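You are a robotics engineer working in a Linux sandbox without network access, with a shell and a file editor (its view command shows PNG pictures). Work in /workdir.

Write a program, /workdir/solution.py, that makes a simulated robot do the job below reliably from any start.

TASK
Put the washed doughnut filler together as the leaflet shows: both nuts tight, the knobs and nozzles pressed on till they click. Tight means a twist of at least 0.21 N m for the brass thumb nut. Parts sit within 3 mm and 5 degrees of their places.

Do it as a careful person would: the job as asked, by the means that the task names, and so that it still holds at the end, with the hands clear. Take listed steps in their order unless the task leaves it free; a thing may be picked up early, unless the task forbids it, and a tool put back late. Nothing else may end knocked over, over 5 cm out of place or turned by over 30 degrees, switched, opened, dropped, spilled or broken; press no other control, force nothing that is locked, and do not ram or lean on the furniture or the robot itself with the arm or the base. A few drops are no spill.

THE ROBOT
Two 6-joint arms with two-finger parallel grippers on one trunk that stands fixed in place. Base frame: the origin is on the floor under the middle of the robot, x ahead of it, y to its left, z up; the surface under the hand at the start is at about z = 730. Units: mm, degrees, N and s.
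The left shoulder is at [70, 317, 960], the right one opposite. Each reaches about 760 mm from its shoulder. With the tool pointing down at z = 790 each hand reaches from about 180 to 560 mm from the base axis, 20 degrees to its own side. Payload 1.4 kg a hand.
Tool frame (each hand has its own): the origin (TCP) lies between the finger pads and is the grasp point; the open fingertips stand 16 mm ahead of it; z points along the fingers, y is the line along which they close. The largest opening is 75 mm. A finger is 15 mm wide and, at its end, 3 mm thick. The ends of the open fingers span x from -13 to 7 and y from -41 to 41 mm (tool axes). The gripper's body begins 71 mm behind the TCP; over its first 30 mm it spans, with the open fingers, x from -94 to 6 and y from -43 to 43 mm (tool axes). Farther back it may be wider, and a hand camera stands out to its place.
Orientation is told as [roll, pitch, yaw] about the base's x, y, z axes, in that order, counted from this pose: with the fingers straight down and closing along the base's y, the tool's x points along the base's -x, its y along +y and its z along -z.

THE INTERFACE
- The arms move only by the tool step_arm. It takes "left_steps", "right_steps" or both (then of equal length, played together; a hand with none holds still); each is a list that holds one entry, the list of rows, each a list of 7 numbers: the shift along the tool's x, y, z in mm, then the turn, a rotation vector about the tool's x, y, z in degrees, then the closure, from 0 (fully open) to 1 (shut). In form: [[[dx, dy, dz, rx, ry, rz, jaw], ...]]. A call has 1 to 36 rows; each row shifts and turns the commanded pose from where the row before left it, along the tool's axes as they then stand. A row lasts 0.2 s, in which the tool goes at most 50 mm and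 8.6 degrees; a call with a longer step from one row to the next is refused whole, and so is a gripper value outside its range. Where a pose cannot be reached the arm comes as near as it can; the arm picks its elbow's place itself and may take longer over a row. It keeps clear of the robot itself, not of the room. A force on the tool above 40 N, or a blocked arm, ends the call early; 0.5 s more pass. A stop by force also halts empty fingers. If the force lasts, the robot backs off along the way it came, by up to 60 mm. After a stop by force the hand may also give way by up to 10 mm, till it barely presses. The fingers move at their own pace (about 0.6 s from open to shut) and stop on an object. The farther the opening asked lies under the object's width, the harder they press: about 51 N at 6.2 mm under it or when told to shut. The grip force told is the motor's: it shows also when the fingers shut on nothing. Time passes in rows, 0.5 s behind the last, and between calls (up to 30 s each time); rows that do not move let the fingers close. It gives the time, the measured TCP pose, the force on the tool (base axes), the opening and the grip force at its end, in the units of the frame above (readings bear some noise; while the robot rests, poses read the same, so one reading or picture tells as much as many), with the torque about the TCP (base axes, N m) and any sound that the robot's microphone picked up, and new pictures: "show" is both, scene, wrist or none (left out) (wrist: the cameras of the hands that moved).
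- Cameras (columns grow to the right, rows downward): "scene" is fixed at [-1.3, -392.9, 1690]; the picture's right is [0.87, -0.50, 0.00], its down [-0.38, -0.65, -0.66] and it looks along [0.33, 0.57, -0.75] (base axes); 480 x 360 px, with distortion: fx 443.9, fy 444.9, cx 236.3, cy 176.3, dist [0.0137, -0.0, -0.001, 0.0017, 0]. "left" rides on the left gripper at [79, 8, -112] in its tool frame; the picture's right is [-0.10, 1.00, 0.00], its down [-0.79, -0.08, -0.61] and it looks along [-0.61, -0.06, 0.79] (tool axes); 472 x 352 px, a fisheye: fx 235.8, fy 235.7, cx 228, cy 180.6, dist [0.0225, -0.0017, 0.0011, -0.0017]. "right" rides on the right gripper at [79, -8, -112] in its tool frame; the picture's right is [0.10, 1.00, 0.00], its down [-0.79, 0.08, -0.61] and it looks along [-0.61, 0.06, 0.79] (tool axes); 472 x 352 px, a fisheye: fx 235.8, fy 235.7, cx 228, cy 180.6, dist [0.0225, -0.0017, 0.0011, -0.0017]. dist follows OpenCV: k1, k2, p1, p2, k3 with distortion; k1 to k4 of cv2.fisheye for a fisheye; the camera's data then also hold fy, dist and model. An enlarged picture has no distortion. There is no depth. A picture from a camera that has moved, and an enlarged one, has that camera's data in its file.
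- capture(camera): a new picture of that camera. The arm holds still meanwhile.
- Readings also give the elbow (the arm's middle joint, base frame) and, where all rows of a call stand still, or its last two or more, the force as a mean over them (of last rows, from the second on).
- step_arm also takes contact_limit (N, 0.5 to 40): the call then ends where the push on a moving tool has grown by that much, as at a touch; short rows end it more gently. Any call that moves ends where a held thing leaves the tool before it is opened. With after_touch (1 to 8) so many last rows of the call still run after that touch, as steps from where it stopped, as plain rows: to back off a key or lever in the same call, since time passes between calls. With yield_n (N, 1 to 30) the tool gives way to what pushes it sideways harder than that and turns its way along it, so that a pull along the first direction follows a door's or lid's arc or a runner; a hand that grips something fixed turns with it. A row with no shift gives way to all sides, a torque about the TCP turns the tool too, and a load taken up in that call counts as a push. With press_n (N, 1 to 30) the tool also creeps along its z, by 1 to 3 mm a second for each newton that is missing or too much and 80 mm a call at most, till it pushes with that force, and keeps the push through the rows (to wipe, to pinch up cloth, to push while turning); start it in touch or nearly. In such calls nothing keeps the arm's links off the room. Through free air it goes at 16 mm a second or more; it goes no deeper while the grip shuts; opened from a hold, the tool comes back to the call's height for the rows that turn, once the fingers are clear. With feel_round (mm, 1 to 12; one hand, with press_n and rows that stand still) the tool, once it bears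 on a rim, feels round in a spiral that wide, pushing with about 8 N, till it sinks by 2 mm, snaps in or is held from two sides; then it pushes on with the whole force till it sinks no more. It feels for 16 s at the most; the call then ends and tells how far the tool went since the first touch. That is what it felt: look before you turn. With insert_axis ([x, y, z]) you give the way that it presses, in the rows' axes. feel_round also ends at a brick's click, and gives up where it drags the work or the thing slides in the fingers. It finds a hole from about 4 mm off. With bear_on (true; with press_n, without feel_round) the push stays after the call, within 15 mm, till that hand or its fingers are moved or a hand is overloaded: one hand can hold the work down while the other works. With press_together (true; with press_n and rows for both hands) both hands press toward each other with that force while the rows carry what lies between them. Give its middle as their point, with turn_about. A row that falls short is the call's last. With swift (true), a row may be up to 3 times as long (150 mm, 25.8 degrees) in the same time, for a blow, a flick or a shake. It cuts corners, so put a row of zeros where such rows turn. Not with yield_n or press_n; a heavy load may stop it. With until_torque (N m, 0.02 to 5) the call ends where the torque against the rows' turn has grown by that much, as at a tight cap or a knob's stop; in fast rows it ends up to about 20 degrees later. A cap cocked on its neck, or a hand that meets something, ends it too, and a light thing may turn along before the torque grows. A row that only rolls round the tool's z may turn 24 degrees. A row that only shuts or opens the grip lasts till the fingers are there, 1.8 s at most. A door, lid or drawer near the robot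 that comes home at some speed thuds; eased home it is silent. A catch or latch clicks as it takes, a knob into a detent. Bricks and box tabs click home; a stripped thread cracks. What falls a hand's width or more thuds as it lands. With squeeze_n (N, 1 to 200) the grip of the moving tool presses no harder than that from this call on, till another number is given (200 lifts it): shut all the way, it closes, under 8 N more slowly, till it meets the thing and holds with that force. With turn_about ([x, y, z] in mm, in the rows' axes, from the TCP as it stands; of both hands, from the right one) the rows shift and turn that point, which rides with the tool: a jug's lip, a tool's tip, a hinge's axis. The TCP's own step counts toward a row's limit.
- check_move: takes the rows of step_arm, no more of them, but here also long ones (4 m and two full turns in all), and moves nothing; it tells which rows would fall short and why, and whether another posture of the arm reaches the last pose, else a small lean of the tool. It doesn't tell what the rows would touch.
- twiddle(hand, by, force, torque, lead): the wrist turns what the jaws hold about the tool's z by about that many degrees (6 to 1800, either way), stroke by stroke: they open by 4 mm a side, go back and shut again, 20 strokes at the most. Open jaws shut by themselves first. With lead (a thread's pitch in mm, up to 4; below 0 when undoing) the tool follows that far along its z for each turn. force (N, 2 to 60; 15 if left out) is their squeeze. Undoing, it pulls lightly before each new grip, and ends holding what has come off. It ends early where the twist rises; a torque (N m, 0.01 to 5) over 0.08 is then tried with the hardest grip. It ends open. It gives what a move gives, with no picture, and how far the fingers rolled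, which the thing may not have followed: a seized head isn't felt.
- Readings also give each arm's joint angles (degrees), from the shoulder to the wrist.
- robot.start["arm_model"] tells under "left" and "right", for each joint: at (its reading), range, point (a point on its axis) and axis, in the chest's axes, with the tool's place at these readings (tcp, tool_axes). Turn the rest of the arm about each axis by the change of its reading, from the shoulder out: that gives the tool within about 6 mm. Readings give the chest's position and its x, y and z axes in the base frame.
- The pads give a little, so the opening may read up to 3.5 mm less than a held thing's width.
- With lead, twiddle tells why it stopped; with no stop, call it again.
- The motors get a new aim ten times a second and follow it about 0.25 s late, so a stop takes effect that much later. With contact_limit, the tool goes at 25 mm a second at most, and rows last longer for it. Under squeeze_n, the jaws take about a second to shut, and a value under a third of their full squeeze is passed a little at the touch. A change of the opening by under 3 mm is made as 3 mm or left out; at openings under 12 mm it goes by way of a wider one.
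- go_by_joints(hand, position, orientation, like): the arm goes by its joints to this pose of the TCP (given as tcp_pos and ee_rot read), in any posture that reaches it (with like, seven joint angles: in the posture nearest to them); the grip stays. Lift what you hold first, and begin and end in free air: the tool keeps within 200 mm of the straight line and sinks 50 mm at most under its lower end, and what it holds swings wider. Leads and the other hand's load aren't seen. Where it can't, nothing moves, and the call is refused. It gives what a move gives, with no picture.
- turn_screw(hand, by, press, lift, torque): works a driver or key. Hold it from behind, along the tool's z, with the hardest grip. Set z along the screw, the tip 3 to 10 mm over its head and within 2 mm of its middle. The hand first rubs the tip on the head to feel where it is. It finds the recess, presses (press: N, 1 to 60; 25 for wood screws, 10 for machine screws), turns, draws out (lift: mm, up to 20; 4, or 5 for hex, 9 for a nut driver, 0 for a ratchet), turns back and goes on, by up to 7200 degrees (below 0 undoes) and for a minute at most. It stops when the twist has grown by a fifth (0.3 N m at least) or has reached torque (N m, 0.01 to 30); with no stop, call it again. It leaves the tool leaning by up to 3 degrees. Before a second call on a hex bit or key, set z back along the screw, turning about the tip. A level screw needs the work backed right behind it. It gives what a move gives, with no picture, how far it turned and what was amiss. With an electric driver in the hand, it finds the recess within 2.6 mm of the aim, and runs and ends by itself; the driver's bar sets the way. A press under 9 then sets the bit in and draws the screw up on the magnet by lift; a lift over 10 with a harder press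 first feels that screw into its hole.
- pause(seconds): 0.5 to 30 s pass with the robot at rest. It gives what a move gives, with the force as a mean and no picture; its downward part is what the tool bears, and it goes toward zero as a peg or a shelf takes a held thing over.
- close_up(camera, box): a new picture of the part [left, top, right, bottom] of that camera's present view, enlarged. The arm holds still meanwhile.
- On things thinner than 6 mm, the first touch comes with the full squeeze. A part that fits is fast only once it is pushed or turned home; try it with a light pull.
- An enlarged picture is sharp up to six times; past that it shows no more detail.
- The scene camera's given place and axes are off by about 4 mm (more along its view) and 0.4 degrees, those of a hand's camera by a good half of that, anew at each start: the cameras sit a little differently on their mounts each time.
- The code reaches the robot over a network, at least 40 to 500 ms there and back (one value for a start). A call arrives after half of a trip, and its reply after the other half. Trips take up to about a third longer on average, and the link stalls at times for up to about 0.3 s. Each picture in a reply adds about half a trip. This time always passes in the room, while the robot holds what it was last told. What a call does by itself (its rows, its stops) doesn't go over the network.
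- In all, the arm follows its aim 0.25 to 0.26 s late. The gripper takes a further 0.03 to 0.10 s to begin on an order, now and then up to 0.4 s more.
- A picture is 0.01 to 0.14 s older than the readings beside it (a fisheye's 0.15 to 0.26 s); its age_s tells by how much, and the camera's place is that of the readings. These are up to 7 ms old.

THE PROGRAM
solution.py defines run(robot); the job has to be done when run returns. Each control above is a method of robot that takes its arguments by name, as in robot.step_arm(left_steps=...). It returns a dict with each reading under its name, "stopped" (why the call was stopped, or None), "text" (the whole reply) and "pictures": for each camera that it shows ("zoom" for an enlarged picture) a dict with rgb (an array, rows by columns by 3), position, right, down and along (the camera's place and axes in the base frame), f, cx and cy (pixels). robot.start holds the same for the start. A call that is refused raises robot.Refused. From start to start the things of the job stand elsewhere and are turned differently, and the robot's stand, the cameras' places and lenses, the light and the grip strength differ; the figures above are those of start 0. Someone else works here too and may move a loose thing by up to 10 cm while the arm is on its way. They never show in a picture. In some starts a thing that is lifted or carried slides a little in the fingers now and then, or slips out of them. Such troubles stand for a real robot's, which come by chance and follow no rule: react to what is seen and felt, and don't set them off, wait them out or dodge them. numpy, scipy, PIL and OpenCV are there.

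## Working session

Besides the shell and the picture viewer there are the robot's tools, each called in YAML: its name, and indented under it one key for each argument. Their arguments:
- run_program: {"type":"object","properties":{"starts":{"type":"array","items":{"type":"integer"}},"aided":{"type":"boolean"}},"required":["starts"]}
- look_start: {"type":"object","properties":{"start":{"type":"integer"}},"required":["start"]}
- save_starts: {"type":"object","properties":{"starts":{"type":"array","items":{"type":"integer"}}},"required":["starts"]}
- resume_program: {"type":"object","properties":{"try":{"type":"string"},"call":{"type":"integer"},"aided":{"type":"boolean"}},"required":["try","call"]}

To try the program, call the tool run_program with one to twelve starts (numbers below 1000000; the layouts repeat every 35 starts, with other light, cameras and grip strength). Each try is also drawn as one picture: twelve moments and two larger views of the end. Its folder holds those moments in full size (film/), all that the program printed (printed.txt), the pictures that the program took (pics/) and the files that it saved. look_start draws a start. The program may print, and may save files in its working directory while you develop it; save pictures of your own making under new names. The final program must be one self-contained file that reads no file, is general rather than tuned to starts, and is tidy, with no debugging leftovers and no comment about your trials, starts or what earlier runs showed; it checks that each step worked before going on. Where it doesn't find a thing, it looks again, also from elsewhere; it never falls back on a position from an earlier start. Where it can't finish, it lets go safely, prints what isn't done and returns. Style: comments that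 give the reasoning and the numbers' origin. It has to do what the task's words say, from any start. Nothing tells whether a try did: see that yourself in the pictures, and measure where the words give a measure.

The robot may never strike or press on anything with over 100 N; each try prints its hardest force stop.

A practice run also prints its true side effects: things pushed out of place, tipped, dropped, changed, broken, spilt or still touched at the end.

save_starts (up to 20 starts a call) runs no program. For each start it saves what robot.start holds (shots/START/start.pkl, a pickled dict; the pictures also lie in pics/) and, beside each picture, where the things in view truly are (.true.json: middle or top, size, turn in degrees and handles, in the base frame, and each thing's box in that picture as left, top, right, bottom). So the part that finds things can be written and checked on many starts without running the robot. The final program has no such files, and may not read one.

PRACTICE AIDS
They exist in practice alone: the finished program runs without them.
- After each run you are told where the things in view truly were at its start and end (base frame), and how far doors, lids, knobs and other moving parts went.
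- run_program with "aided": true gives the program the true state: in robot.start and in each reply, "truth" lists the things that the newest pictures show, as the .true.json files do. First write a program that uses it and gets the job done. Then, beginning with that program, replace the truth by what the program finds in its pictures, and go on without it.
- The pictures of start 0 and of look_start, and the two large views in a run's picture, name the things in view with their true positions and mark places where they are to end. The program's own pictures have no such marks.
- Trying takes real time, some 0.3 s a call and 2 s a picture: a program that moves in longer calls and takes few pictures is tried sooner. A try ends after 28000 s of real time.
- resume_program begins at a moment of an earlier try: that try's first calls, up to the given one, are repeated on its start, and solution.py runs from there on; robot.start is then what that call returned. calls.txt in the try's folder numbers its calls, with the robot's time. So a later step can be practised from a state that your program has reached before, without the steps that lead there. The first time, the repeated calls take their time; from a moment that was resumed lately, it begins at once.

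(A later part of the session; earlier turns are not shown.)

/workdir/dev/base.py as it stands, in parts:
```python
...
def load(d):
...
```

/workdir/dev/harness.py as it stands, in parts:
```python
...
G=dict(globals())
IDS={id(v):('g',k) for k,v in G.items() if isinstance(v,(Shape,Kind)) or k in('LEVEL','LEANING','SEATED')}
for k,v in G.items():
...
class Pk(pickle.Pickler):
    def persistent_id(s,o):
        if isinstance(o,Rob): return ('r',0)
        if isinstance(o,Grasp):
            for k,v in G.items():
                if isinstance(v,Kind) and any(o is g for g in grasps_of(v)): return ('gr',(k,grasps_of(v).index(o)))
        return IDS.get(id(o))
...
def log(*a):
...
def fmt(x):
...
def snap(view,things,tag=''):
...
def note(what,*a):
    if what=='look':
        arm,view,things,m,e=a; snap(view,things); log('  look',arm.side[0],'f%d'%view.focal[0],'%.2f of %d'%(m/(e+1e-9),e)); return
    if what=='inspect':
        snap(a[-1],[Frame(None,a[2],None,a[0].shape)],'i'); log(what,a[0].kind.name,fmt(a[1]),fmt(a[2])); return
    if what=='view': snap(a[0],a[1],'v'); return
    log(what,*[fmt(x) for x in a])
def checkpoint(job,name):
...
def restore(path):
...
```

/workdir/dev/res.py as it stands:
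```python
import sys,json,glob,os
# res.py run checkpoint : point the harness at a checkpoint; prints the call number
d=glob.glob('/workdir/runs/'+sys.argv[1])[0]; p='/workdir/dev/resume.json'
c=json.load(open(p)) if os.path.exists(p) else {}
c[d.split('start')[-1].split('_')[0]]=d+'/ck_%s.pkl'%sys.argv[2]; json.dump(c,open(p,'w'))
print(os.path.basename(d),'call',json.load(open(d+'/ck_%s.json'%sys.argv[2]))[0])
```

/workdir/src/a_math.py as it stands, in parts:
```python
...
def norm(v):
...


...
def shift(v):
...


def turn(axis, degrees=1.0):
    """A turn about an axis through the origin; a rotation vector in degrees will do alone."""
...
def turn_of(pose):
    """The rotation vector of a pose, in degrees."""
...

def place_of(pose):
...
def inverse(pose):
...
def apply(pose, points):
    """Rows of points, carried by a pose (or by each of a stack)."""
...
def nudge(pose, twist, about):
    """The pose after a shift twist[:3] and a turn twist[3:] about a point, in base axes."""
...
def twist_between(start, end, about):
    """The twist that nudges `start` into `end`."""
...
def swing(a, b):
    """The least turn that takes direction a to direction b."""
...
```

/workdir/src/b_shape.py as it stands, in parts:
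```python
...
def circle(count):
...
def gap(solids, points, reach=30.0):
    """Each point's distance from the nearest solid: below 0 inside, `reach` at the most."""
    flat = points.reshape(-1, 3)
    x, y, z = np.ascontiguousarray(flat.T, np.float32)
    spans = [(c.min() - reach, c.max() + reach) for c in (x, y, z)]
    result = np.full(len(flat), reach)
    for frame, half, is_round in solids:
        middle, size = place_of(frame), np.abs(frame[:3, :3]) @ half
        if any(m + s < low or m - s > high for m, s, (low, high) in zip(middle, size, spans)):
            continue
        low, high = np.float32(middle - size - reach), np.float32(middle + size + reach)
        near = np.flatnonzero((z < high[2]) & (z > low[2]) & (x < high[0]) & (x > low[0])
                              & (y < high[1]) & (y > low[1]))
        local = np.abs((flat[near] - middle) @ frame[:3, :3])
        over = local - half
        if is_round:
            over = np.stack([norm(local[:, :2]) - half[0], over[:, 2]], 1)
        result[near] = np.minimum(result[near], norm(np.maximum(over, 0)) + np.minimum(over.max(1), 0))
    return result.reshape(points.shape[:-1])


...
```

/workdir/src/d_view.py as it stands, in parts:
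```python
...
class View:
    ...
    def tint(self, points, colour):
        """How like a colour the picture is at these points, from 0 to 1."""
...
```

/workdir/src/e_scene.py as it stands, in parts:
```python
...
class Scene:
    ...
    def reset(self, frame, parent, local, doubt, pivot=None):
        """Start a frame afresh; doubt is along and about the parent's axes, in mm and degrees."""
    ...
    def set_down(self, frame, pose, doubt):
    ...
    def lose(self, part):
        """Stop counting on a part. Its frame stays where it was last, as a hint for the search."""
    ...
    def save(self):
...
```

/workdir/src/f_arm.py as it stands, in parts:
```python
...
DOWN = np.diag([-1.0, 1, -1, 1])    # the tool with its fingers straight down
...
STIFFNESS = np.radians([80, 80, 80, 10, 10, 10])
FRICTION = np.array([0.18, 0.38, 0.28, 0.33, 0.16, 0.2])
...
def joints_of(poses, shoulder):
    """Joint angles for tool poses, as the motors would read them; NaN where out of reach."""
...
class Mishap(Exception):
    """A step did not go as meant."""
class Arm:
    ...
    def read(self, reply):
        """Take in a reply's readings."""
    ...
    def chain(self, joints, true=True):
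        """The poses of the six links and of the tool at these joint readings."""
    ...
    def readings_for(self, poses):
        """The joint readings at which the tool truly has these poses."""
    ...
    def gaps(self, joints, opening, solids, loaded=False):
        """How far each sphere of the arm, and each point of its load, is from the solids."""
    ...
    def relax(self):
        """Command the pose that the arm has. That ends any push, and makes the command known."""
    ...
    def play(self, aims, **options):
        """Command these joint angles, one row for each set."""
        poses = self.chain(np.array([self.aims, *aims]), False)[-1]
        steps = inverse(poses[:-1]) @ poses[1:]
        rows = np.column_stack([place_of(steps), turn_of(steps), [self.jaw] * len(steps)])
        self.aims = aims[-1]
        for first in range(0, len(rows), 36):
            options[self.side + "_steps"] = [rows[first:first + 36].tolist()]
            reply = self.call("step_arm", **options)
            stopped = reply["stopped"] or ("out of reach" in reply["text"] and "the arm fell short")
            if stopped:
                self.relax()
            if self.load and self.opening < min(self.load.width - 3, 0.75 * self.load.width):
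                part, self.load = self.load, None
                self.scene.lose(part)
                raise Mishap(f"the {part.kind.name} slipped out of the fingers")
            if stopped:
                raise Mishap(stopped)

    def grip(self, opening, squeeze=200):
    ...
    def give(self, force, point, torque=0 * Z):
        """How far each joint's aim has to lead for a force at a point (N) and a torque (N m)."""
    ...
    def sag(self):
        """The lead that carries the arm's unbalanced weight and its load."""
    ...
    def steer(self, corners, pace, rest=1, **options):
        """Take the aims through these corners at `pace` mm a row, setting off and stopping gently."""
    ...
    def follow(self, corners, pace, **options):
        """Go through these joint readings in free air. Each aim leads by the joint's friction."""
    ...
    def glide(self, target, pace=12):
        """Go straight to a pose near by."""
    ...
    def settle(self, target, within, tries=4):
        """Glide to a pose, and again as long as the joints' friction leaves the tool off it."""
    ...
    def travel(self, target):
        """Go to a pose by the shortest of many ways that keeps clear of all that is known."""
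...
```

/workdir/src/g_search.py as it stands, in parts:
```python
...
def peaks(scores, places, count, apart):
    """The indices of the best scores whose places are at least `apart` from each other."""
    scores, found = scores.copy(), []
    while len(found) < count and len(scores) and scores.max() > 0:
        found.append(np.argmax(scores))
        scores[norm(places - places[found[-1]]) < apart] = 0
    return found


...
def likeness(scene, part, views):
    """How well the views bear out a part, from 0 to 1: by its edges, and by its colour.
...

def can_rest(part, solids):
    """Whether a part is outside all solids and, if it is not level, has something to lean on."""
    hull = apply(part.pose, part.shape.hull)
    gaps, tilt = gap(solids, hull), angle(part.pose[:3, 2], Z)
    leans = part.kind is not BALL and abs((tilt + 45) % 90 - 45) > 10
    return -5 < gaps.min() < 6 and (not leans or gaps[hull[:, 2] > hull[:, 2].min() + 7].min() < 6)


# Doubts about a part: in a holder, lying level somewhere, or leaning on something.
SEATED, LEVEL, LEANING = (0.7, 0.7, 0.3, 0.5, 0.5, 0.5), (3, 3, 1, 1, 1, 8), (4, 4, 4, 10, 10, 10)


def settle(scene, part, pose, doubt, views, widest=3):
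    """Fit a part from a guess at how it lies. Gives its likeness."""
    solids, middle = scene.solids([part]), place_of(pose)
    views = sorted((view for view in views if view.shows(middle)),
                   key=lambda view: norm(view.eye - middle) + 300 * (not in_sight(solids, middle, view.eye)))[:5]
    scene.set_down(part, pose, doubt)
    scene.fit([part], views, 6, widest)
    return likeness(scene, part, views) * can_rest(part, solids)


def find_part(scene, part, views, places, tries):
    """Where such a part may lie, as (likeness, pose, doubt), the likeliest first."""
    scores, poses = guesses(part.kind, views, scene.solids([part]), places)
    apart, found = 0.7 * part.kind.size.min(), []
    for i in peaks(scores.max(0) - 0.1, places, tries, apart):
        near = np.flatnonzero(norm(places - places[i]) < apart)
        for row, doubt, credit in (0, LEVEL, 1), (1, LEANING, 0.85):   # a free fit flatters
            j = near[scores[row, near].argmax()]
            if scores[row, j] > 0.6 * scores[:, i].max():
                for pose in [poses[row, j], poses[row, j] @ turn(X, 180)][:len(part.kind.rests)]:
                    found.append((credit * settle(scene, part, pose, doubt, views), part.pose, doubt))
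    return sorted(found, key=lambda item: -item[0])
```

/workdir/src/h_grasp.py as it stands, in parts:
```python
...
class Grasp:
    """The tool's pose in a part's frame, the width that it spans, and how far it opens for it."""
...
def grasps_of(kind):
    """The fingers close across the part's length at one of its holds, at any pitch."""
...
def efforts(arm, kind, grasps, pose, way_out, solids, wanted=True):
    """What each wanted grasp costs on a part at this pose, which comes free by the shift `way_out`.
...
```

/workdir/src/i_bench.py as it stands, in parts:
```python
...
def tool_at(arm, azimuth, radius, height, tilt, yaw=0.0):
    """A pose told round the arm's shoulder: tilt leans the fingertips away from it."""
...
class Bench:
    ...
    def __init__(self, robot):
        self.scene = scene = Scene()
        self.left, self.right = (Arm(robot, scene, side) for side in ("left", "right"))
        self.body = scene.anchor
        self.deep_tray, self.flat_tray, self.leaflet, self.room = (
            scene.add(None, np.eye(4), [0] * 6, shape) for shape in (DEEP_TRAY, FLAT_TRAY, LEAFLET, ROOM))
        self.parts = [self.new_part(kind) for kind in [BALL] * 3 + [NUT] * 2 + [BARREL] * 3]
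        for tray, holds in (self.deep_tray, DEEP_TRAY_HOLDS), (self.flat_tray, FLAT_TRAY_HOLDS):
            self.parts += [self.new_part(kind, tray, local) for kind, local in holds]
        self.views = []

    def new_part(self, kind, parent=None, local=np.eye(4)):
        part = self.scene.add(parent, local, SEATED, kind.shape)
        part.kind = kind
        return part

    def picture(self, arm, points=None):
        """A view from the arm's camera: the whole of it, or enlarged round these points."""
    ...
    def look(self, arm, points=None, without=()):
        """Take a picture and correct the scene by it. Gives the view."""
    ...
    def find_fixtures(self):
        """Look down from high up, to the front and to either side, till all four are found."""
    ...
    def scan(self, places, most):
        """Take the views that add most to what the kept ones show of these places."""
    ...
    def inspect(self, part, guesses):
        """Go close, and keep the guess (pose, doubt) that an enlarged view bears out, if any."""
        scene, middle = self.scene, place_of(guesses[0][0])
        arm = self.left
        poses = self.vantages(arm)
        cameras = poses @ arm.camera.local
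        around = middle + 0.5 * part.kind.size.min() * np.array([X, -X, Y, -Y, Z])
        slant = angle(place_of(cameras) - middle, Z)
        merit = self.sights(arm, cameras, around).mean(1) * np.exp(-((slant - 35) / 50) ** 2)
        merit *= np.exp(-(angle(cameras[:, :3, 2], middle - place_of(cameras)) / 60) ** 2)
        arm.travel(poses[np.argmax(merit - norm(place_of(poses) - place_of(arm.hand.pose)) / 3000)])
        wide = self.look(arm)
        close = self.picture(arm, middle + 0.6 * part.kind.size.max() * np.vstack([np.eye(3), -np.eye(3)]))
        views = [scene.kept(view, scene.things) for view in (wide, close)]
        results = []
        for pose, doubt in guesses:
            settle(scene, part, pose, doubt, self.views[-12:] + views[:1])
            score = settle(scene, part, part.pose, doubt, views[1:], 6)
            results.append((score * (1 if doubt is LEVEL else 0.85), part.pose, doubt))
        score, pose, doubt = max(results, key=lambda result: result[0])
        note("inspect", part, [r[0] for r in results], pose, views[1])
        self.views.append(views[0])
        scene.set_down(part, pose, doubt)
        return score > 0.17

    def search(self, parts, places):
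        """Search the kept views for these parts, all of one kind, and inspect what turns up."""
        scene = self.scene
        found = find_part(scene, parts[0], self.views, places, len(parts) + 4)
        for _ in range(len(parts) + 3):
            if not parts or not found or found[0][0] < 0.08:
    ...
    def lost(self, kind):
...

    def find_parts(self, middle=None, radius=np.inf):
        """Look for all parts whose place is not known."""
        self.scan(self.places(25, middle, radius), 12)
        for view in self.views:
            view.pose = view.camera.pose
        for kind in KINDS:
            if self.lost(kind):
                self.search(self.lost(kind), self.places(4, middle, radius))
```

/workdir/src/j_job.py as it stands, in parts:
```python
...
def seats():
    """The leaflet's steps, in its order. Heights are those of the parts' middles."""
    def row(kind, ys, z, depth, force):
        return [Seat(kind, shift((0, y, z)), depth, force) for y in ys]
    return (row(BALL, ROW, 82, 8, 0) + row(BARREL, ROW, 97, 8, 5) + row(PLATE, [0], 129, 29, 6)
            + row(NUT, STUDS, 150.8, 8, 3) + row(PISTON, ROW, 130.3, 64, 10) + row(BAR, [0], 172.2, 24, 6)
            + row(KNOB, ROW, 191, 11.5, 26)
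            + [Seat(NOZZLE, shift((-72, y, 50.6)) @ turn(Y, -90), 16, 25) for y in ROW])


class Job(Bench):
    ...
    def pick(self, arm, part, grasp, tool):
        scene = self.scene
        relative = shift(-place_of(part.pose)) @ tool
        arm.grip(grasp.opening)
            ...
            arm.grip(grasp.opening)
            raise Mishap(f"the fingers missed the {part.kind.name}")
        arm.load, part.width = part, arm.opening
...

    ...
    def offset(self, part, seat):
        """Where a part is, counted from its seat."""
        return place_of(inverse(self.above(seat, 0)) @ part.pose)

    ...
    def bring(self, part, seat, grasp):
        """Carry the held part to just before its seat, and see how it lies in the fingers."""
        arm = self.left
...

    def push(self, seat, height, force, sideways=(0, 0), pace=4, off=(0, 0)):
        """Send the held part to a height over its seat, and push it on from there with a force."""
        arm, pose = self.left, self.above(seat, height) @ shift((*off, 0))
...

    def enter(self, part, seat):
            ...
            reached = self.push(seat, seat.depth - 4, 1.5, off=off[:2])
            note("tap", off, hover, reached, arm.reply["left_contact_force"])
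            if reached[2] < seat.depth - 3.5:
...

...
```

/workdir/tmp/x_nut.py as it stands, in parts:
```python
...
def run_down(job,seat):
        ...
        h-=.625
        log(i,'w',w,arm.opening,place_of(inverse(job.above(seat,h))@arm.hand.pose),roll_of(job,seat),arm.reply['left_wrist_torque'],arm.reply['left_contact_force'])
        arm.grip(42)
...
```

```bash
cd /workdir; python - <<'E'
def sub(f,a,b,n=1):
    s=open('src/'+f).read(); assert s.count(a)>=1,(f,a); open('src/'+f,'w').write(s.replace(a,b) if n==0 else s.replace(a,b,n))
sub('g_search.py','''# Doubts about a part: in a holder, lying level somewhere, or leaning on something.
SEATED, LEVEL, LEANING = (0.7, 0.7, 0.3, 0.5, 0.5, 0.5), (3, 3, 1, 1, 1, 8), (4, 4, 4, 10, 10, 10)
''','''# Doubts about a part: in a holder, somehow in a hole, lying level, or leaning on something.
SEATED, SUNK = (0.7, 0.7, 0.3, 0.5, 0.5, 0.5), (1.5, 1.5, 3, 3, 3, 2)
LEVEL, LEANING = (3, 3, 1, 1, 1, 8), (4, 4, 4, 10, 10, 10)
''')
sub('g_search.py','''* can_rest(part, solids)''','''* (doubt is SUNK or can_rest(part, solids))''')
sub('i_bench.py','''(1 if doubt is LEVEL else 0.85)''','''(0.85 if doubt is LEANING else 1)''')
sub('i_bench.py','''        scene.set_down(part, pose, doubt)
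        return score > 0.17

    def search(self, parts, places):
        """Search the kept views for these parts, all of one kind, and inspect what turns up."""
        scene = self.scene
        found = find_part(scene, parts[0], self.views, places, len(parts) + 4)
''','''        if score > PLAIN:
            scene.set_down(part, pose, doubt)
            part.lie = doubt
        return score > PLAIN

    def holders(self, kind):
        """The poses of the trays' empty holders for such a part."""
        poses = [tray.pose @ local for tray, holds in self.trays for held, local in holds if held is kind]
        return [pose for pose in poses if gap(self.scene.solids(), place_of(pose)) > 0]

    def search(self, parts, places, holes):
        """Search the kept views for these parts, all of one kind, and inspect what turns up."""
        scene = self.scene
        found = [(settle(scene, parts[0], pose, SUNK, self.views), parts[0].pose, SUNK) for pose in holes]
        found += find_part(scene, parts[0], self.views, places, len(parts) + 4)
        found.sort(key=lambda item: -item[0])
''')
sub('g_search.py','''as (likeness, pose, doubt), the likeliest first."""''','''as (likeness, pose, doubt)."""''')
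sub('g_search.py','''    return sorted(found, key=lambda item: -item[0])''','''    return found''')
sub('g_search.py','''def can_rest''','''PLAIN = 0.17   # seen from close by, a part has a likeness of 0.25 or more, and an empty place under 0.1


def can_rest''')
sub('i_bench.py','''    def find_parts(self, middle=None, radius=np.inf):
        """Look for all parts whose place is not known."""
        self.scan(self.places(25, middle, radius), 12)
        for view in self.views:
            view.pose = view.camera.pose
        for kind in KINDS:
            if self.lost(kind):
                self.search(self.lost(kind), self.places(4, middle, radius))
''','''    def find_parts(self, kinds, middle=None, radius=np.inf, holes=()):
        """Look for the parts of these kinds whose place is not known, also in the given holes."""
        self.scan(self.places(25, middle, radius), 12)
        for view in self.views:
            view.pose = view.camera.pose
        for kind in kinds:
            if self.lost(kind):
                self.search(self.lost(kind), self.places(4, middle, radius), [*holes, *self.holders(kind)])
''')
sub('i_bench.py','''        for tray, holds in (self.deep_tray, DEEP_TRAY_HOLDS), (self.flat_tray, FLAT_TRAY_HOLDS):
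''','''        self.trays = (self.deep_tray, DEEP_TRAY_HOLDS), (self.flat_tray, FLAT_TRAY_HOLDS)
        for tray, holds in self.trays:
''')
sub('i_bench.py','''        part.kind = kind
''','''        part.kind, part.lie = kind, LEVEL
''')
sub('f_arm.py','''min(self.load.width - 3, 0.75 * self.load.width)''','''min(self.load.gripped - 3, 0.75 * self.load.gripped)''')
E
cat > src/j_hands.py <<'E'
# ---------------------------------------------------------------------------------------------
# Taking parts and putting them in their places
# ---------------------------------------------------------------------------------------------
IN_HAND = (2, 0.3, 2, 0.5, 3, 0.5)   # between the pads a part may slide and pitch, but little else


class Seat:
    """A place for a part, in the body's frame, with z as the way out.

    The part goes in by `depth` and is pressed with up to `force`; or else it is let go from
    `drop` above. A resting place is a seat without any of these, where it may lie any way up.
    """

    def __init__(self, kind, local, depth=0.0, force=0.0, drop=0.0, clicks=False, attitude=np.eye(4)):
        self.kind, self.local, self.attitude = kind, local, attitude
        self.depth, self.force, self.drop, self.clicks = depth, force, drop, clicks
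        self.part = None


class Hands(Bench):
    def mouth(self, seat):
        return self.body.pose @ seat.local

    def above(self, seat, height, off=(0, 0)):
        """The pose of a part at a height over its seat."""
        return self.mouth(seat) @ shift((*off, height)) @ seat.attitude

    def offset(self, part, seat):
        """Where a part is, counted from its seat."""
        return place_of(inverse(self.mouth(seat)) @ part.pose)

    def skew(self, part, seat):
        goal = self.above(seat, 0)
        return norm(turn_of(inverse(self.spun_like(part, goal)) @ part.pose))

    def is_in(self, part, seat):
        """Whether a part has gone into its seat, if not all the way."""
        *off, height = self.offset(part, seat)
        return seat.force and norm(off) < 4 and height < seat.depth - 3 and self.skew(part, seat) < 8

    @staticmethod
    def spun_like(part, goal):
        """Of all poses that look like the goal, the one that the part comes to by the least turn."""
        pose = part.pose
        if part.kind is BALL:
            wanted = pose.copy()
        elif part.kind.is_round:
            wanted = swing(pose[:3, 2], goal[:3, 2]) @ pose
        else:
            wanted = min(goal @ part.kind.spins, key=lambda spun: norm(turn_of(inverse(spun) @ pose)))
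        wanted[:3, 3] = place_of(goal)
        return wanted

    def aim(self, arm, goal):
        """The tool pose that brings the held part to a pose."""
        return self.spun_like(arm.load, goal) @ inverse(arm.load.local)

    def seat_efforts(self, arm, part, seat, grasps, wanted=True):
        way_out = (seat.depth - seat.drop + 12) * self.mouth(seat)[:3, 2]
        return efforts(arm, part.kind, grasps, self.above(seat, seat.drop), way_out, self.scene.solids([part]), wanted)

    def refit(self, part, doubt, views, starts):
        """Fit a part from each of these poses in its parent, and keep the likeliest. Gives its likeness."""
        scene, results = self.scene, []
        before = scene.save()
        for local in starts:
            scene.reset(part, part.parent, local, doubt)
            scene.fit([part], views, 6, 5)
            # The first start is the expected pose, and so has a little credit.
            results.append((likeness(scene, part, views), 0.03 * (not results), scene.save()))
            scene.restore(before)
        score, _, state = max(results, key=lambda result: result[0] + result[1])
        scene.restore(state)
        for view in views:
            view.pose = view.camera.pose
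        note("refit", part, [r[0] for r in results], views[-1])
        return score

    def confirm(self, arm, part, doubt):
        """Look at a part from where the hand is, and fit it anew. If it is not there, it is lost."""
        scene, pose = self.scene, part.pose
        around = apply(pose, 1.2 * part.shape.hull)
        views = [self.look(arm, without=[part]), self.look(arm, around, [part])]
        scene.set_down(part, part.pose, doubt)
        steps = [0 * X, *(4 * (circle(4) if doubt is not SUNK else np.array([Z, -Z]) @ part.local[:3, :3].T))]
        if self.refit(part, doubt, views, shift(steps) @ part.local) < PLAIN:
            scene.lose(part)
            raise Mishap(f"the {part.kind.name} is not where it was")

    def pick(self, arm, part, grasp, tool, doubt):
        """Go to a part, see just where it is, and grip it."""
        arm.grip(grasp.opening)
        arm.travel(tool @ shift(-BACK_OFF * Z))
        self.confirm(arm, part, doubt)
        spins = part.pose @ part.kind.spins @ grasp.pose
        planned, tool = tool, spins[np.argmin(norm(turn_of(inverse(spins) @ tool)))]
        room = arm.gaps(arm.readings_for(tool), grasp.opening, self.scene.solids([part])).min()
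        note("pick", part, tool, twist_between(planned, tool, place_of(tool)), room)
        if room < -1:
            raise Mishap(f"the {part.kind.name} lies otherwise than it seemed")
        arm.settle(tool @ shift(-25 * Z), 3)
        try:
            arm.settle(tool, 1.3)
            arm.grip(0)
            note("gripped", arm.opening, grasp.width)
            if not -min(5, 0.6 * grasp.width) < arm.opening - grasp.width < 2.5:
                raise Mishap(f"the fingers missed the {part.kind.name}")
        except Mishap:
            self.back_off(arm, max(grasp.opening, arm.opening + 8))
            raise
        arm.load, part.grasp, part.gripped = part, grasp, arm.opening
        self.scene.reset(part, arm.hand, inverse(grasp.pose), IN_HAND)

    def back_off(self, arm, opening):
        """End any push, open the fingers, and draw them back."""
        arm.steer([arm.joints + arm.sag()], 10, 0)
        arm.grip(opening)
        arm.glide(arm.hand.pose @ shift(-BACK_OFF * Z))

    def look_close(self, arm, seat, slides=()):
        """An enlarged look at the held part and its seat. The part may have slid by these twists."""
        part = arm.load
        poses = np.array([part.pose, self.above(seat, seat.depth / 2)])
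        view = self.look(arm, apply(poses, part.shape.hull).reshape(-1, 3), [part])
        return self.refit(part, IN_HAND, [view], nudge(part.local, np.array([[0] * 6, *slides], float), 8 * Z))

    def bring(self, arm, seat):
        """Carry the held part to just before its seat, and see how it lies in the fingers."""
        part = arm.load
        costs, tools = self.seat_efforts(arm, part, seat, [part.grasp])
        if not np.isfinite(costs[0]):
            raise Mishap(f"the {part.kind.name} cannot be brought there as it is held")
        arm.travel(shift((seat.depth - seat.drop + 16) * self.mouth(seat)[:3, 2]) @ tools[0])
        self.look(arm, without=[part])
        slides = [sign * np.array(twist) for sign in (1, -1) for twist in
                  ((4, 0, 0, 0, 0, 0), (0, 0, 4, 0, 0, 0), (0, 0, 8, 0, 0, 0), (0, 0, 0, 0, 8, 0))]
        self.look_close(arm, seat, slides)
        arm.glide(self.aim(arm, self.above(seat, seat.depth + 7)), 8)
        self.look_close(arm, seat, slides[:2] + slides[4:6])
        goal = self.aim(arm, self.above(seat, seat.drop))
        room = arm.gaps(arm.readings_for(goal), arm.opening, self.scene.solids([part])).min()
        note("inhand", twist_between(inverse(part.grasp.pose), part.local, place_of(part.local)), room)
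        if room < -1.5:
            raise Mishap(f"the {part.kind.name} has slid too far in the fingers")

    def push(self, arm, seat, height, force, pace=4, off=(0, 0)):
        """Send the held part to a height over its seat, and push it on from there with a force."""
        way = self.mouth(seat)[:3, 2]
        goal, onward = (arm.readings_for(self.aim(arm, self.above(seat, h, off))) for h in (height, height - 4))
        tip = place_of(arm.load.pose) - seat.kind.size[2] / 2 * way
        arm.steer([goal + arm.sag() + (3 * (onward - goal)).clip(-FRICTION, FRICTION) + arm.give(-force * way, tip)], pace)
        return self.offset(arm.load, seat)[2]

    def enter(self, arm, seat):
        """Tap the held part lightly on its seat's mouth, at and round the aim, till it goes in."""
        for count, off in enumerate([0 * X] * 2 + [*(1.3 * circle(4)), 0 * X, *(2.4 * circle(6))]):
            if count in (2, 6):
                self.look_close(arm, seat)
            arm.settle(self.aim(arm, self.above(seat, seat.depth + 2.5, off[:2])), 0.8, 3)
            hover = self.offset(arm.load, seat)
            height = self.push(arm, seat, seat.depth - 4, 1.5, off=off[:2])
            note("tap", off, hover, self.offset(arm.load, seat), arm.reply["left_contact_force"])
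            if height < seat.depth - 3.5:
                return
            arm.glide(self.aim(arm, self.above(seat, seat.depth + 6)))
        raise Mishap(f"the {seat.kind.name} does not go in")

    def press(self, arm, seat):
        """Push the held part on, harder whenever it stops, till it clicks or the force is reached."""
        force, height, clicks = 2, self.offset(arm.load, seat)[2], arm.clicks
        while arm.clicks == clicks:
            before, height = height, self.push(arm, seat, max(height - 10, min(height, 0) - 1), force, 6)
            note("press", force, self.offset(arm.load, seat), self.skew(arm.load, seat), arm.reply["left_contact_force"])
            if before - height < 3 or height < -3:
                if force >= seat.force:
                    break
                force = min(force + 4, seat.force)

    def put(self, arm, seat):
        """Put the held part in a seat and let go of it."""
        part = arm.load
        if not self.is_in(part, seat):
            self.bring(arm, seat)
            if seat.force:
                self.enter(arm, seat)
        if seat.force:
            self.press(arm, seat)
        else:
            arm.settle(self.aim(arm, self.above(seat, seat.drop or 2.5)), 1.5)
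            if not seat.drop:   # till the bench takes its weight
                self.push(arm, seat, -0.5, part.kind.weight + 0.3)
        pose = self.above(seat, 0) if seat.drop else self.above(seat, 0, self.offset(part, seat)[:2])
        self.scene.set_down(part, pose, SUNK)
        arm.load, part.lie = None, LEVEL
        self.back_off(arm, part.grasp.opening)


E
cat > src/k_job.py <<'E'
# ---------------------------------------------------------------------------------------------
# The job
# ---------------------------------------------------------------------------------------------
PITCH = 1.25          # of the studs' M8 thread
NUT_START = 150.8     # a nut's middle where its thread meets the stud's
NUT_TIGHT = 143.0     # and where it stands on the plate


def leaflet_seats():
    """The leaflet's steps, in its order. Heights are those of the parts' middles."""
    def row(kind, ys, z, *numbers, **options):
        return [Seat(kind, shift((0, y, z)), *numbers, **options) for y in ys]
    # The fingers do not fit into a valve seat, so a ball is let go at its mouth. The pads hold
    # some 25 N along a part, and knobs and nozzles click at about 15.
    return (row(BALL, ROW, 56, 34, drop=26) + row(BARREL, ROW, 97, 8, 5) + row(PLATE, [0], 129, 29, 6)
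            + row(NUT, STUDS, NUT_START, 8, 3) + row(PISTON, ROW, 130.3, 64, 10) + row(BAR, [0], 172.2, 24, 6)
            + row(KNOB, ROW, 191, 11.5, 26, clicks=True)
            + [Seat(NOZZLE, shift((-72, y, 50.6)) @ turn(Y, -90), 16, 26, clicks=True) for y in ROW])


class Job(Hands):
    def __init__(self, robot):
        super().__init__(robot)
        self.seats = leaflet_seats()
        self.nuts = [seat for seat in self.seats if seat.kind is NUT]
        self.chance = np.random.default_rng(0)

    def park(self, arm):
        """Hold an empty hand high up and to its own side."""
        side = np.sign(arm.shoulder[1])
        arm.travel(arm.chain(joints_of(tool_at(arm, 25 * side, 260, 1000, 0), arm.shoulder))[-1])

    def prepare(self):
        self.left.relax()
        self.right.relax()
        self.park(self.right)
        self.find_fixtures()
        for _ in range(2):
            if any(self.lost(kind) for kind in KINDS):
                self.find_parts(KINDS)

    # ----- Choosing what to take, and how
    def loose(self, kind):
        placed = [seat.part for seat in self.seats]
        return [part for part in self.parts if part.kind is kind and part in self.scene.things and part not in placed]

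    def resting_places(self, part):
        """The empty cradles, and the clearest spots of the bench with each way the part can lie."""
        kind, to_body = part.kind, inverse(self.body.pose)
        solids = self.scene.solids([part]) + STAND.solids
        raised = [solid for solid in solids if place_of(solid[0])[2] > BENCH]
        poses = self.holders(kind) if kind is NOZZLE else []
        places = self.places(15)
        room = gap(raised, places + 10 * Z, 150) - np.abs(norm((places - self.left.shoulder)[:, :2]) - 340) / 3
        yaws = turn(Z, np.arange(0, 360 if kind.is_round else 180, 30))
        for i in peaks(room + 30, places, 4, 100):
            for rest in kind.rests[:3 if kind.is_round else 1]:
                for yaw in yaws[:1] if kind.is_round and abs(rest[2, 2]) > 0.5 else yaws:
                    poses.append(shift(places[i] + kind.height(rest) * Z) @ yaw @ rest)
                    if gap(raised, apply(poses[-1], kind.shape.hull)).min() < 12:
                        poses.pop()
        return [Seat(kind, shift(place_of(local)), attitude=shift(-place_of(local)) @ local)
                for local in (to_body @ pose for pose in poses)]

    def plan(self, seat, whim):
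        """The cheapest first move that brings a part to the seat: (arm, part, grasp, tool, where to).

        A whim adds chance to the costs, so that a step that went wrong is tried another way.
        """
        grasps = grasps_of(seat.kind)
        extra = np.array([grasp.cost for grasp in grasps]) + whim * self.chance.random(len(grasps))
        plans = []
        for arm, staged in (self.left, False), (self.left, True), (self.right, True):
            for part in self.loose(seat.kind):
                solids = self.scene.solids([part])
                taking, tools = efforts(arm, part.kind, grasps, part.pose, 35 * Z, solids)
                taking += extra + whim * self.chance.random()
                seating = self.seat_efforts(self.left, part, seat, grasps, staged | np.isfinite(taking))[0]
                if self.is_in(part, seat):    # it only needs pressing home
                    taking -= 20
                for place in self.resting_places(part) if staged and np.isfinite(taking).any() else [seat]:
                    first, then = taking + seating, 0
                    if place is not seat:
                        first = taking + self.seat_efforts(arm, part, place, grasps, np.isfinite(taking))[0]
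                        wanted = np.isfinite(seating) & np.isfinite(first).any()
                        then = 4 + (extra + seating + self.seat_efforts(self.left, part, place, grasps, wanted)[0]).min()
                        then += 3 * (self.above(place, 0)[2, 3] < BENCH + 15 and part.kind is NOZZLE)   # it may roll
                    best = first.argmin()
                    plans.append((first[best] + then, arm, part, grasps[best], tools[best], place))
            cost, *plan = min(plans, key=lambda plan: plan[0])
            note("plan", arm.side, staged, cost, plan[1], plan[2].pose, self.above(plan[4], 0))
            if cost < (np.inf if staged else 14):
                return plan
        raise Mishap(f"no {seat.kind.name} can be taken as it lies")

    def find_again(self, seat):
        """Look afresh for what has gone astray: near where it was last, then all over the bench."""
        for part in self.lost(seat.kind):
            last = None if part.parent is None else place_of(part.pose)
            self.views = []
            for radius in (140, np.inf) if last is not None else (np.inf,):
                if part not in self.scene.things:
                    self.find_parts([seat.kind], last, radius, [self.above(seat, 0)] if seat.force else [])

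    # ----- One step of the leaflet
    def fill(self, seat, whim):
        """Bring a part to a seat, if need be by way of a resting place, and check that it sits."""
        self.find_again(seat)
        if not self.loose(seat.kind):
            raise Mishap(f"no {seat.kind.name} is to be seen")
        for _ in range(3):
            arm, part, grasp, tool, place = self.plan(seat, whim)
            clicks = arm.clicks
            if arm is self.right:
                self.park(self.left)
            self.pick(arm, part, grasp, tool, SUNK if self.is_in(part, seat) else part.lie)
            if not self.is_in(part, place):
                arm.glide(shift(35 * Z) @ arm.hand.pose)
            self.put(arm, place)
            if place is seat:
                seat.clicked = getattr(seat, "clicked", False) or arm.clicks > clicks
                return self.check(seat, part)
            self.confirm(arm, part, LEVEL)
            if arm is self.right:
                self.park(arm)
        raise Mishap(f"the {seat.kind.name} does not come to lie as needed")

    def check(self, seat, part):
        """Look at a part that has just been put in its seat, and take it as done if it sits well."""
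        arm, scene = self.left, self.scene
        if part.kind is BALL:   # it shows only as a red spot at the bottom of its seat
            self.look(arm)
            top = place_of(part.pose) + 8 * Z + 3 * circle(8)
            redness = self.picture(arm, top).tint(top, RED).mean()
            note("ball", redness)
            if redness < 0.3:
                scene.lose(part)
                raise Mishap("the ball is not in its seat")
        else:
            self.confirm(arm, part, SUNK)
            note("placed", self.offset(part, seat), self.skew(part, seat))
            *off, height = self.offset(part, seat)
            if norm(off) > 3 or height > 2.8 or self.skew(part, seat) > 5:
                raise Mishap(f"the {part.kind.name} does not sit right")
            if seat.clicks and not seat.clicked:
                raise Mishap(f"the {part.kind.name} has not clicked")
        scene.set_down(part, self.above(seat, 0), (0.4, 0.4, 0.4, 0.3, 0.3, 0.3))
        seat.part = part

    def clear_hand(self, arm, seat):
        """After a mishap: draw out what the hand still holds, and put it down somewhere."""
        part = arm.load
        if part and norm(self.offset(part, seat)[:2]) < 15:
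            arm.glide(self.aim(arm, self.above(seat, max(seat.depth + 16, self.offset(part, seat)[2]))))
        if part:
            part.grasp = Grasp(inverse(part.local), part.grasp.width, part.grasp.opening)
            places = self.resting_places(part)
            self.put(arm, min(places, key=lambda place: self.seat_efforts(arm, part, place, [part.grasp])[0][0]))

    # ----- The nuts
    def over_nut(self, seat, rolls, heights):
        """Tool poses in line with a nut's stud, rolled clockwise. The pads then span the nut's rim."""
        mouth = self.mouth(seat)
        facing = np.degrees(np.arctan2(*(place_of(mouth) - self.left.shoulder)[1::-1])) - turn_of(mouth)[2]
        return mouth @ shift(np.multiply.outer(np.add(heights, 12), Z)) @ turn(Z, facing - rolls) @ DOWN @ shift(2 * X)

    def half_turns(self, seat, most, twist=None):
        """Turn a nut down by half turns: lightly, or with the hardest grip till it takes a twist."""
        arm, nut, rolls = self.left, seat.part, np.linspace(-90, 90, 19)
        arm.grip(42)
        arm.travel(self.over_nut(seat, -90, self.offset(nut, seat)[2] + 25))
        self.look(arm)
        self.look(arm, apply(nut.pose, nut.shape.hull))
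        try:
            for count in range(most):
                height = self.offset(nut, seat)[2]
                if count:
                    arm.follow(arm.readings_for(self.over_nut(seat, rolls[::-1], height)), 100, swift=True)
                arm.settle(self.over_nut(seat, -90, height), 1.3, 2)
                arm.grip(0, 200 if twist else 12)
                if not 23 < arm.opening < 31:
                    raise Mishap("the fingers missed the nut")
                lowest = NUT_TIGHT - NUT_START
                aims = arm.readings_for(self.over_nut(seat, rolls, np.maximum(height - (rolls + 90) / 360 * PITCH, lowest)))
                aims += arm.sag() + arm.give(-1.5 * Z, place_of(nut.pose))    # a light push starts the thread
                if not twist:
                    arm.steer(aims, 100, swift=True, until_torque=0.25)
                elif self.twist(aims, twist):
                    return
                self.scene.set_down(nut, self.above(seat, max(height - PITCH / 2, lowest)), (0.3, 0.3, 0.1, 0.3, 0.3, 0))
                arm.grip(42)
            if twist:
                raise Mishap("the nut does not get tight")
        finally:
            self.back_off(arm, 42)

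    def twist(self, aims, wanted):
        """Roll the gripped nut through these aims in small steps, till it takes the wanted twist."""
        arm, at, felt = self.left, 0.0, 0.0
        while at < len(aims) - 1:
            at = min(at + (1.2 if felt < 0.15 else 0.6), len(aims) - 1)    # 12 or 6 degrees
            arm.steer([np.array([np.interp(at, range(len(aims)), angles) for angles in aims.T])], 20)
            # The last joint's spring tells the twist, less 0.9 degrees of friction; so does its motor.
            felt = (STIFFNESS[5] * (arm.joints[5] - arm.aims[5] - 0.9) + arm.reply["left_wrist_torque"][2]) / 2
            note("twist", at, felt, arm.aims[5] - arm.joints[5], arm.reply["left_wrist_torque"][2], arm.opening)
            if felt > wanted:
                return True

    def steps(self):
        """The steps of the job in order, as (what it is, its seat, what to call with a whim)."""
        for seat in self.seats:
            yield f"put on a {seat.kind.name}", seat, functools.partial(self.fill, seat)
            if seat is self.nuts[-1]:
                # One nut alone would lever the plate up, so both are first run down to 1 mm over it.
                for nut in self.nuts:
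                    yield "run a nut down", nut, lambda whim, nut=nut: self.half_turns(nut, round(
                        (self.offset(nut.part, nut)[2] + NUT_START - NUT_TIGHT - 1) / (PITCH / 2)))
                # 0.21 N m are asked; the grip turns over the nut's corners at about 0.5.
                for nut, twist in zip(self.nuts + self.nuts[:1], (0.2, 0.36, 0.36)):
                    yield "tighten a nut", nut, lambda whim, nut=nut, twist=twist: self.half_turns(nut, 14, twist)

    def persist(self, seat, action, tries=6):
        """Do a step, and again another way as long as it goes wrong."""
        for count in range(tries):
            try:
                for arm in self.left, self.right:
                    self.clear_hand(arm, seat)
                return action(2.0 * count)
            except Mishap as mishap:
                note("MISHAP", mishap)
                if count == tries - 1:
                    raise
E
cat > solution.py <<'E'
import sys; sys.path.insert(0,'/workdir/dev')
import harness as H
from harness import *
def body(job):
    for i,(name,seat,action) in enumerate(job.steps()):
        if i<getattr(job,'done',0): continue
        log('STEP',i,name); job.persist(seat,action); job.done=i+1
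        checkpoint(job,'s%02d'%i)
    job.park(job.left); log('ALL DONE'); print('all done')
def run(robot): H.run(robot,body)
E
cp solution.py tmp/sol_dev.py
python - <<'E'
s=open('/workdir/dev/harness.py').read()
s=s.replace("k in('LEVEL','LEANING','SEATED')","k in('LEVEL','LEANING','SEATED','SUNK')")
s=s.replace("return ('gr',(k,grasps_of(v).index(o)))","return ('gr',(k,list(grasps_of(v)).index(o)))")
s=s.replace("    if what=='view':","    if what=='refit':\n        snap(a[-1],[a[0]],'r'); log('  refit',fmt(a[0]),fmt(a[1])); return\n    if what=='view':")
open('/workdir/dev/harness.py','w').write(s)
E
cat > tmp/t8.py <<'E'
import sys; sys.path.insert(0,'/workdir/dev')
from harness import *
for k in KINDS: print(k.name,len(grasps_of(k)))
E
python tmp/t8.py
```

```text
ball 4
nut 0
bar 0
plate 0
piston 32
nozzle 284
knob 144
barrel 24
```

```bash
cd /workdir; cat > tmp/t8.py <<'E'
import sys; sys.path.insert(0,'/workdir/dev')
from harness import *
for kind,fr,w in ((BAR,turn(Z,90),26),(NUT,shift(2.5*Z),28),(PISTON,shift(24*Z),27)):
    g=fr@DOWN@shift((3,0,-8))
    d=gap(kind.shape.solids, apply(g, HAND[:, :3] + w / 2 * HAND[:, 4:] * Y), 50)-HAND[:,3]
    print(kind.name,HAND[d<-.5],d[d<-.5])
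E
python tmp/t8.py
```

```text
bar [[ -8.09   1.53  14.6    1.53   1.  ]
 [ -2.31   1.53  14.6    1.53   1.  ]
 [  3.47   1.53  14.6    1.53   1.  ]
 [ -8.09  -1.53  14.6    1.53  -1.  ]
 [ -2.31  -1.53  14.6    1.53  -1.  ]
 [  3.47  -1.53  14.6    1.53  -1.  ]
 [-10.96   1.89  10.5    1.89   1.  ]
 [ -3.92   1.89  10.5    1.89   1.  ]
 [  3.11   1.89  10.5    1.89   1.  ]
 [-10.96  -1.89  10.5    1.89  -1.  ]
 [ -3.92  -1.89  10.5    1.89  -1.  ]
 [  3.11  -1.89  10.5    1.89  -1.  ]
 [-17.08   2.67   1.     2.67   1.  ]
 [ -7.38   2.67   1.     2.67   1.  ]
 [  2.33   2.67   1.     2.67   1.  ]
 [-17.08  -2.67   1.     2.67  -1.  ]
 [ -7.38  -2.67   1.     2.67  -1.  ]
 [  2.33  -2.67   1.     2.67  -1.  ]] [-0.53 -0.53 -0.53 -0.53 -0.53 -0.53 -0.89 -0.89 -0.89 -0.89 -0.89 -0.89 -0.67 -0.67 -0.67 -0.67 -0.67 -0.67]
nut [[-2.31  1.53 14.6   1.53  1.  ]
 [-2.31 -1.53 14.6   1.53 -1.  ]
 [-3.92  1.89 10.5   1.89  1.  ]
 [-3.92 -1.89 10.5   1.89 -1.  ]] [-0.53 -0.53 -0.89 -0.89]
piston [[-2.31  1.53 14.6   1.53  1.  ]
 [-2.31 -1.53 14.6   1.53 -1.  ]
 [-3.92  1.89 10.5   1.89  1.  ]
 [-3.92 -1.89 10.5   1.89 -1.  ]] [-0.53 -0.53 -0.89 -0.89]
```

```bash
cd /workdir; sed -i 's/result = np.full(len(flat), reach)/result = np.full(len(flat), float(reach))/' src/b_shape.py; cat > tmp/t8.py <<'E'
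import sys; sys.path.insert(0,'/workdir/dev')
from harness import *
for k in KINDS: print(k.name,len(grasps_of(k)))
# rebuild a job of the new classes from an old checkpoint
job=restore('/workdir/runs/023_start4/ck_s15.pkl')
def upgrade(job):
    job.scene.things=[t for t in job.scene.things if t.slot]
    old=job.seats; job.seats=leaflet_seats(); job.nuts=[s for s in job.seats if s.kind is NUT]; job.chance=np.random.default_rng(0)
    job.trays=(job.deep_tray, DEEP_TRAY_HOLDS), (job.flat_tray, FLAT_TRAY_HOLDS)
    for a in job.left,job.right: a.clicks=0
    for p in job.parts: p.lie=LEVEL
    for o,s in zip(old,job.seats):
        s.part=o.part
        if s.part: job.scene.set_down(s.part,job.above(s,-7.8 if s.kind is NUT else 0),(.4,.4,.4,.3,.3,.3))
upgrade(job)
for s in job.seats[-3:]:
    t=time.process_time(); p=job.plan(s,0); print(time.process_time()-t)
    g=grasps_of(NOZZLE); c,t=job.seat_efforts(job.left,job.loose(NOZZLE)[0],s,g); c+=[x.cost for x in g]
    for i in np.argsort(c)[:5]: print('   ',fmt(c[i]),fmt(g[i].pose),g[i].opening,fmt(t[i]))
E
python tmp/t8.py
```

```text
ball 4
nut 222
bar 212
plate 112
piston 280
nozzle 638
knob 144
barrel 292Traceback (most recent call last):
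  File "/workdir/tmp/t8.py", line 5, in <module>
    job=restore('/workdir/runs/023_start4/ck_s15.pkl')
  File "/workdir/dev/harness.py", line 106, in restore
    S.n,job=Up(open(path,'rb')).load(); S.job=job; return job
            ~~~~~~~~~~~~~~~~~~~~~~~~^^
  File "/workdir/dev/harness.py", line 23, in persistent_load
    def persistent_load(s,p): return S.robot if p[0]=='r' else G[p[1]] if p[0]=='g' else grasps_of(G[p[1][0]])[p[1][1]] if p[0]=='gr' else G[p[1]].shape
                                                               ~^^^^^^
KeyError: 'TRUNK'
```

```bash
cd /workdir; sed -i "s/^job=restore/G['TRUNK']=STAND; job=restore/" tmp/t8.py; python tmp/t8.py | tail -n +9
```

```text
Traceback (most recent call last):
  File "/workdir/tmp/t8.py", line 15, in <module>
    upgrade(job)
    ~~~~~~~^^^^^
  File "/workdir/tmp/t8.py", line 8, in upgrade
    old=job.seats; job.seats=leaflet_seats(); job.nuts=[s for s in job.seats if s.kind is NUT]; job.chance=np.random.default_rng(0)
                             ~~~~~~~~~~~~~^^
  File "/workdir/src/k_job.py", line 15, in leaflet_seats
    return (row(BALL, ROW, 56, 34, drop=26) + row(BARREL, ROW, 97, 8, 5) + row(PLATE, [0], 129, 29, 6)
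            ~~~^^^^^^^^^^^^^^^^^^^^^^^^^^^^
  File "/workdir/src/k_job.py", line 12, in row
    return [Seat(kind, shift((0, y, z)), *numbers, **options) for y in ys]
            ~~~~^^^^^^^^^^^^^^^^^^^^^^^^^^^^^^^^^^^^^^^^^^^^^
TypeError: Seat.__init__() got an unexpected keyword argument 'drop'
```

```bash
cd /workdir; rm src/j_job.py; python tmp/t8.py | tail -n +9
```

```text
plan left False 2.63 nozzle(413.8,19.1,750.8|z -0.99,-0.15,0.01|x 0.01,0.00,1.00) (11.0,0.0,30.5|z -0.98,0.00,-0.22|x -0.22,0.00,0.98) (322.0,218.4,780.6|z -1.00,0.00,-0.00|x -0.00,0.00,1.00)
1.5551579600000003
    2.06 (7.2,0.0,31.7|z -0.98,0.00,-0.22|x -0.22,0.00,0.98) 22.6 (290.3,218.4,787.7|z 0.22,-0.00,-0.98|x -0.98,0.00,-0.22)
    2.13 (11.0,0.0,30.5|z -0.98,0.00,-0.22|x -0.22,0.00,0.98) 22.6 (291.5,218.4,791.6|z 0.22,-0.00,-0.98|x -0.98,0.00,-0.22)
    2.33 (7.4,0.0,34.3|z -0.98,0.00,-0.17|x -0.17,0.00,0.98) 22.6 (287.6,218.4,787.9|z 0.17,-0.00,-0.98|x -0.98,0.00,-0.17)
    2.63 (11.0,0.0,33.5|z -0.98,0.00,-0.22|x -0.22,0.00,0.98) 22.6 (288.5,218.4,791.6|z 0.22,-0.00,-0.98|x -0.98,0.00,-0.22)
    2.66 (10.8,0.0,27.9|z -0.97,0.00,-0.26|x -0.26,0.00,0.97) 22.6 (294.0,218.4,791.4|z 0.26,-0.00,-0.97|x -0.97,0.00,-0.26)
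plan left False 2.57 nozzle(413.8,19.1,750.8|z -0.99,-0.15,0.01|x 0.01,0.00,1.00) (11.0,0.0,30.5|z -0.98,0.00,-0.22|x -0.22,0.00,0.98) (322.0,273.4,780.5|z -1.00,0.00,-0.00|x -0.00,0.00,1.00)
1.5120738000000005
    1.88 (7.2,0.0,31.7|z -0.98,0.00,-0.22|x -0.22,0.00,0.98) 22.6 (290.3,273.4,787.7|z 0.22,-0.00,-0.98|x -0.98,0.00,-0.22)
    2.07 (11.0,0.0,30.5|z -0.98,0.00,-0.22|x -0.22,0.00,0.98) 22.6 (291.5,273.4,791.5|z 0.22,-0.00,-0.98|x -0.98,0.00,-0.22)
    2.31 (7.4,0.0,34.3|z -0.98,0.00,-0.17|x -0.17,0.00,0.98) 22.6 (287.6,273.4,787.9|z 0.17,-0.00,-0.98|x -0.98,0.00,-0.17)
    2.55 (10.8,0.0,27.9|z -0.97,0.00,-0.26|x -0.26,0.00,0.97) 22.6 (294.0,273.4,791.4|z 0.26,-0.00,-0.97|x -0.97,0.00,-0.26)
    2.64 (7.2,0.0,34.7|z -0.98,0.00,-0.22|x -0.22,0.00,0.98) 22.6 (287.3,273.4,787.7|z 0.22,-0.00,-0.98|x -0.98,0.00,-0.22)
plan left False 2.73 nozzle(413.8,19.1,750.8|z -0.99,-0.15,0.01|x 0.01,0.00,1.00) (11.0,0.0,30.5|z -0.98,0.00,-0.22|x -0.22,0.00,0.98) (321.9,163.4,780.6|z -1.00,0.00,-0.00|x -0.00,0.00,1.00)
1.450603879
    2.23 (11.0,0.0,30.5|z -0.98,0.00,-0.22|x -0.22,0.00,0.98) 22.6 (291.5,163.4,791.6|z 0.22,-0.00,-0.98|x -0.98,0.00,-0.22)
    2.30 (7.2,0.0,31.7|z -0.98,0.00,-0.22|x -0.22,0.00,0.98) 22.6 (290.3,163.4,787.8|z 0.22,-0.00,-0.98|x -0.98,0.00,-0.22)
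    2.39 (7.4,0.0,34.3|z -0.98,0.00,-0.17|x -0.17,0.00,0.98) 22.6 (287.6,163.4,788.0|z 0.17,-0.00,-0.98|x -0.98,0.00,-0.17)
    2.75 (11.0,0.0,33.5|z -0.98,0.00,-0.22|x -0.22,0.00,0.98) 22.6 (288.5,163.4,791.6|z 0.22,-0.00,-0.98|x -0.98,0.00,-0.22)
    2.91 (11.2,0.0,33.0|z -0.98,0.00,-0.17|x -0.17,0.00,0.98) 22.6 (289.0,163.4,791.8|z 0.17,-0.00,-0.98|x -0.98,0.00,-0.17)
```

```bash
cd /workdir; python dev/res.py 023_start4 s15; cat > solution.py <<'E'
import sys; sys.path.insert(0,'/workdir/dev')
import harness as H
from harness import *
H.G['TRUNK']=STAND
def upgrade(job):
    job.scene.things=[t for t in job.scene.things if t.slot]
    old=job.seats; job.seats=leaflet_seats(); job.nuts=[s for s in job.seats if s.kind is NUT]; job.chance=np.random.default_rng(0)
    job.trays=(job.deep_tray, DEEP_TRAY_HOLDS), (job.flat_tray, FLAT_TRAY_HOLDS)
    for a in job.left,job.right: a.clicks=0
    for p in job.parts: p.lie=LEVEL
    for o,s in zip(old,job.seats):
        s.part=o.part
        if s.part: job.scene.set_down(s.part,job.above(s,-7.8 if s.kind is NUT else 0),(.4,.4,.4,.3,.3,.3))
    job.done=21
def body(job):
    if not hasattr(job,'done'): upgrade(job)
    for i,(name,seat,action) in enumerate(job.steps()):
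        if i<getattr(job,'done',0): continue
        log('STEP',i,name); job.persist(seat,action,2); job.done=i+1
        checkpoint(job,'s%02d'%i)
    job.park(job.left); log('ALL DONE'); print('all done')
def run(robot): H.run(robot,body)
E
```

```text
023_start4 call 634
```

resume_program:
  try: "023_start4"
  call: 634

```text
start 4: the program ran to its end; ended at 1185 s after 53 calls; force stops 0; side effects: none; picture: runs/027_start4/film.png
truly, at the start (base frame, mm): red valve ball middle [497.0, 622.0, 739.0], turned 110.0 degrees; steel barrel middle [540.0, 481.0, 760.0], turned 145.0 degrees; white piston middle [482.0, 545.0, 796.0], turned -92.0 degrees; red valve ball middle [304.0, 204.0, 739.0], turned 5.0 degrees; steel barrel middle [557.0, 354.0, 760.0], turned 45.0 degrees; white piston middle [481.0, 490.0, 796.0], turned -92.0 degrees; red valve ball middle [324.0, 617.0, 739.0], turned 177.0 degrees; steel barrel middle [232.0, 350.0, 760.0], turned 117.0 degrees; white piston middle [479.0, 435.0, 796.0], turned -92.0 degrees; grey clamp plate middle [372.0, -106.0, 760.0], turned 8.0 degrees; red press bar middle [382.0, -173.0, 760.0], turned 8.0 degrees; black knob middle [317.0, 550.0, 763.0], turned -92.0 degrees; white nozzle middle [269.0, -46.0, 750.0], turned -82.0 degrees; black knob middle [316.0, 495.0, 762.0], turned -92.0 degrees; white nozzle middle [261.0, 8.0, 750.0], turned -82.0 degrees; black knob middle [314.0, 440.0, 762.0], turned -92.0 degrees
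truly, at the end (base frame, mm): steel barrel middle [374.0, 280.0, 827.0], turned 86.0 degrees; white piston middle [374.0, 170.0, 860.0], turned -135.0 degrees; steel barrel middle [374.0, 170.0, 827.0], turned 106.0 degrees; white piston middle [374.0, 280.0, 860.0], turned -75.0 degrees; steel barrel middle [374.0, 225.0, 827.0], turned -167.0 degrees; white piston middle [374.0, 226.0, 860.0], turned -64.0 degrees; grey clamp plate middle [374.0, 225.0, 859.0], turned -90.0 degrees; red press bar middle [374.0, 225.0, 902.0], turned -90.0 degrees; black knob middle [374.0, 170.0, 921.0], turned 105.0 degrees; white nozzle middle [269.0, -46.0, 750.0], turned -82.0 degrees; black knob middle [374.0, 280.0, 921.0], turned -30.0 degrees; white nozzle middle [261.0, 8.0, 750.0], turned -82.0 degrees; black knob middle [374.0, 226.0, 921.0], turned -75.0 degrees; white nozzle middle [149.0, 661.0, 734.0], turned -109.0 degrees; brass thumb nut middle [375.0, 327.0, 873.0], turned 162.0 degrees; brass thumb nut middle [375.0, 123.0, 873.0], turned 119.0 degrees
s_in(part, seat) else part.lie)
    ~~~~~~~~~^^^^^^^^^^^^^^^^^^^^^^^^^^^^^^^^^^^^^^^^^^^^^^^^^^^^^^^^^^^^^^^^^^^^^^
  File "/workdir/src/j_hands.py", line 94, in pick
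    self.confirm(arm, part, doubt)
    ~~~~~~~~~~~~^^^^^^^^^^^^^^^^^^
  File "/workdir/src/j_hands.py", line 88, in confirm
    raise Mishap(f"the {part.kind.name} is not where it was")
harness.Mishap: the nozzle is not where it was
```

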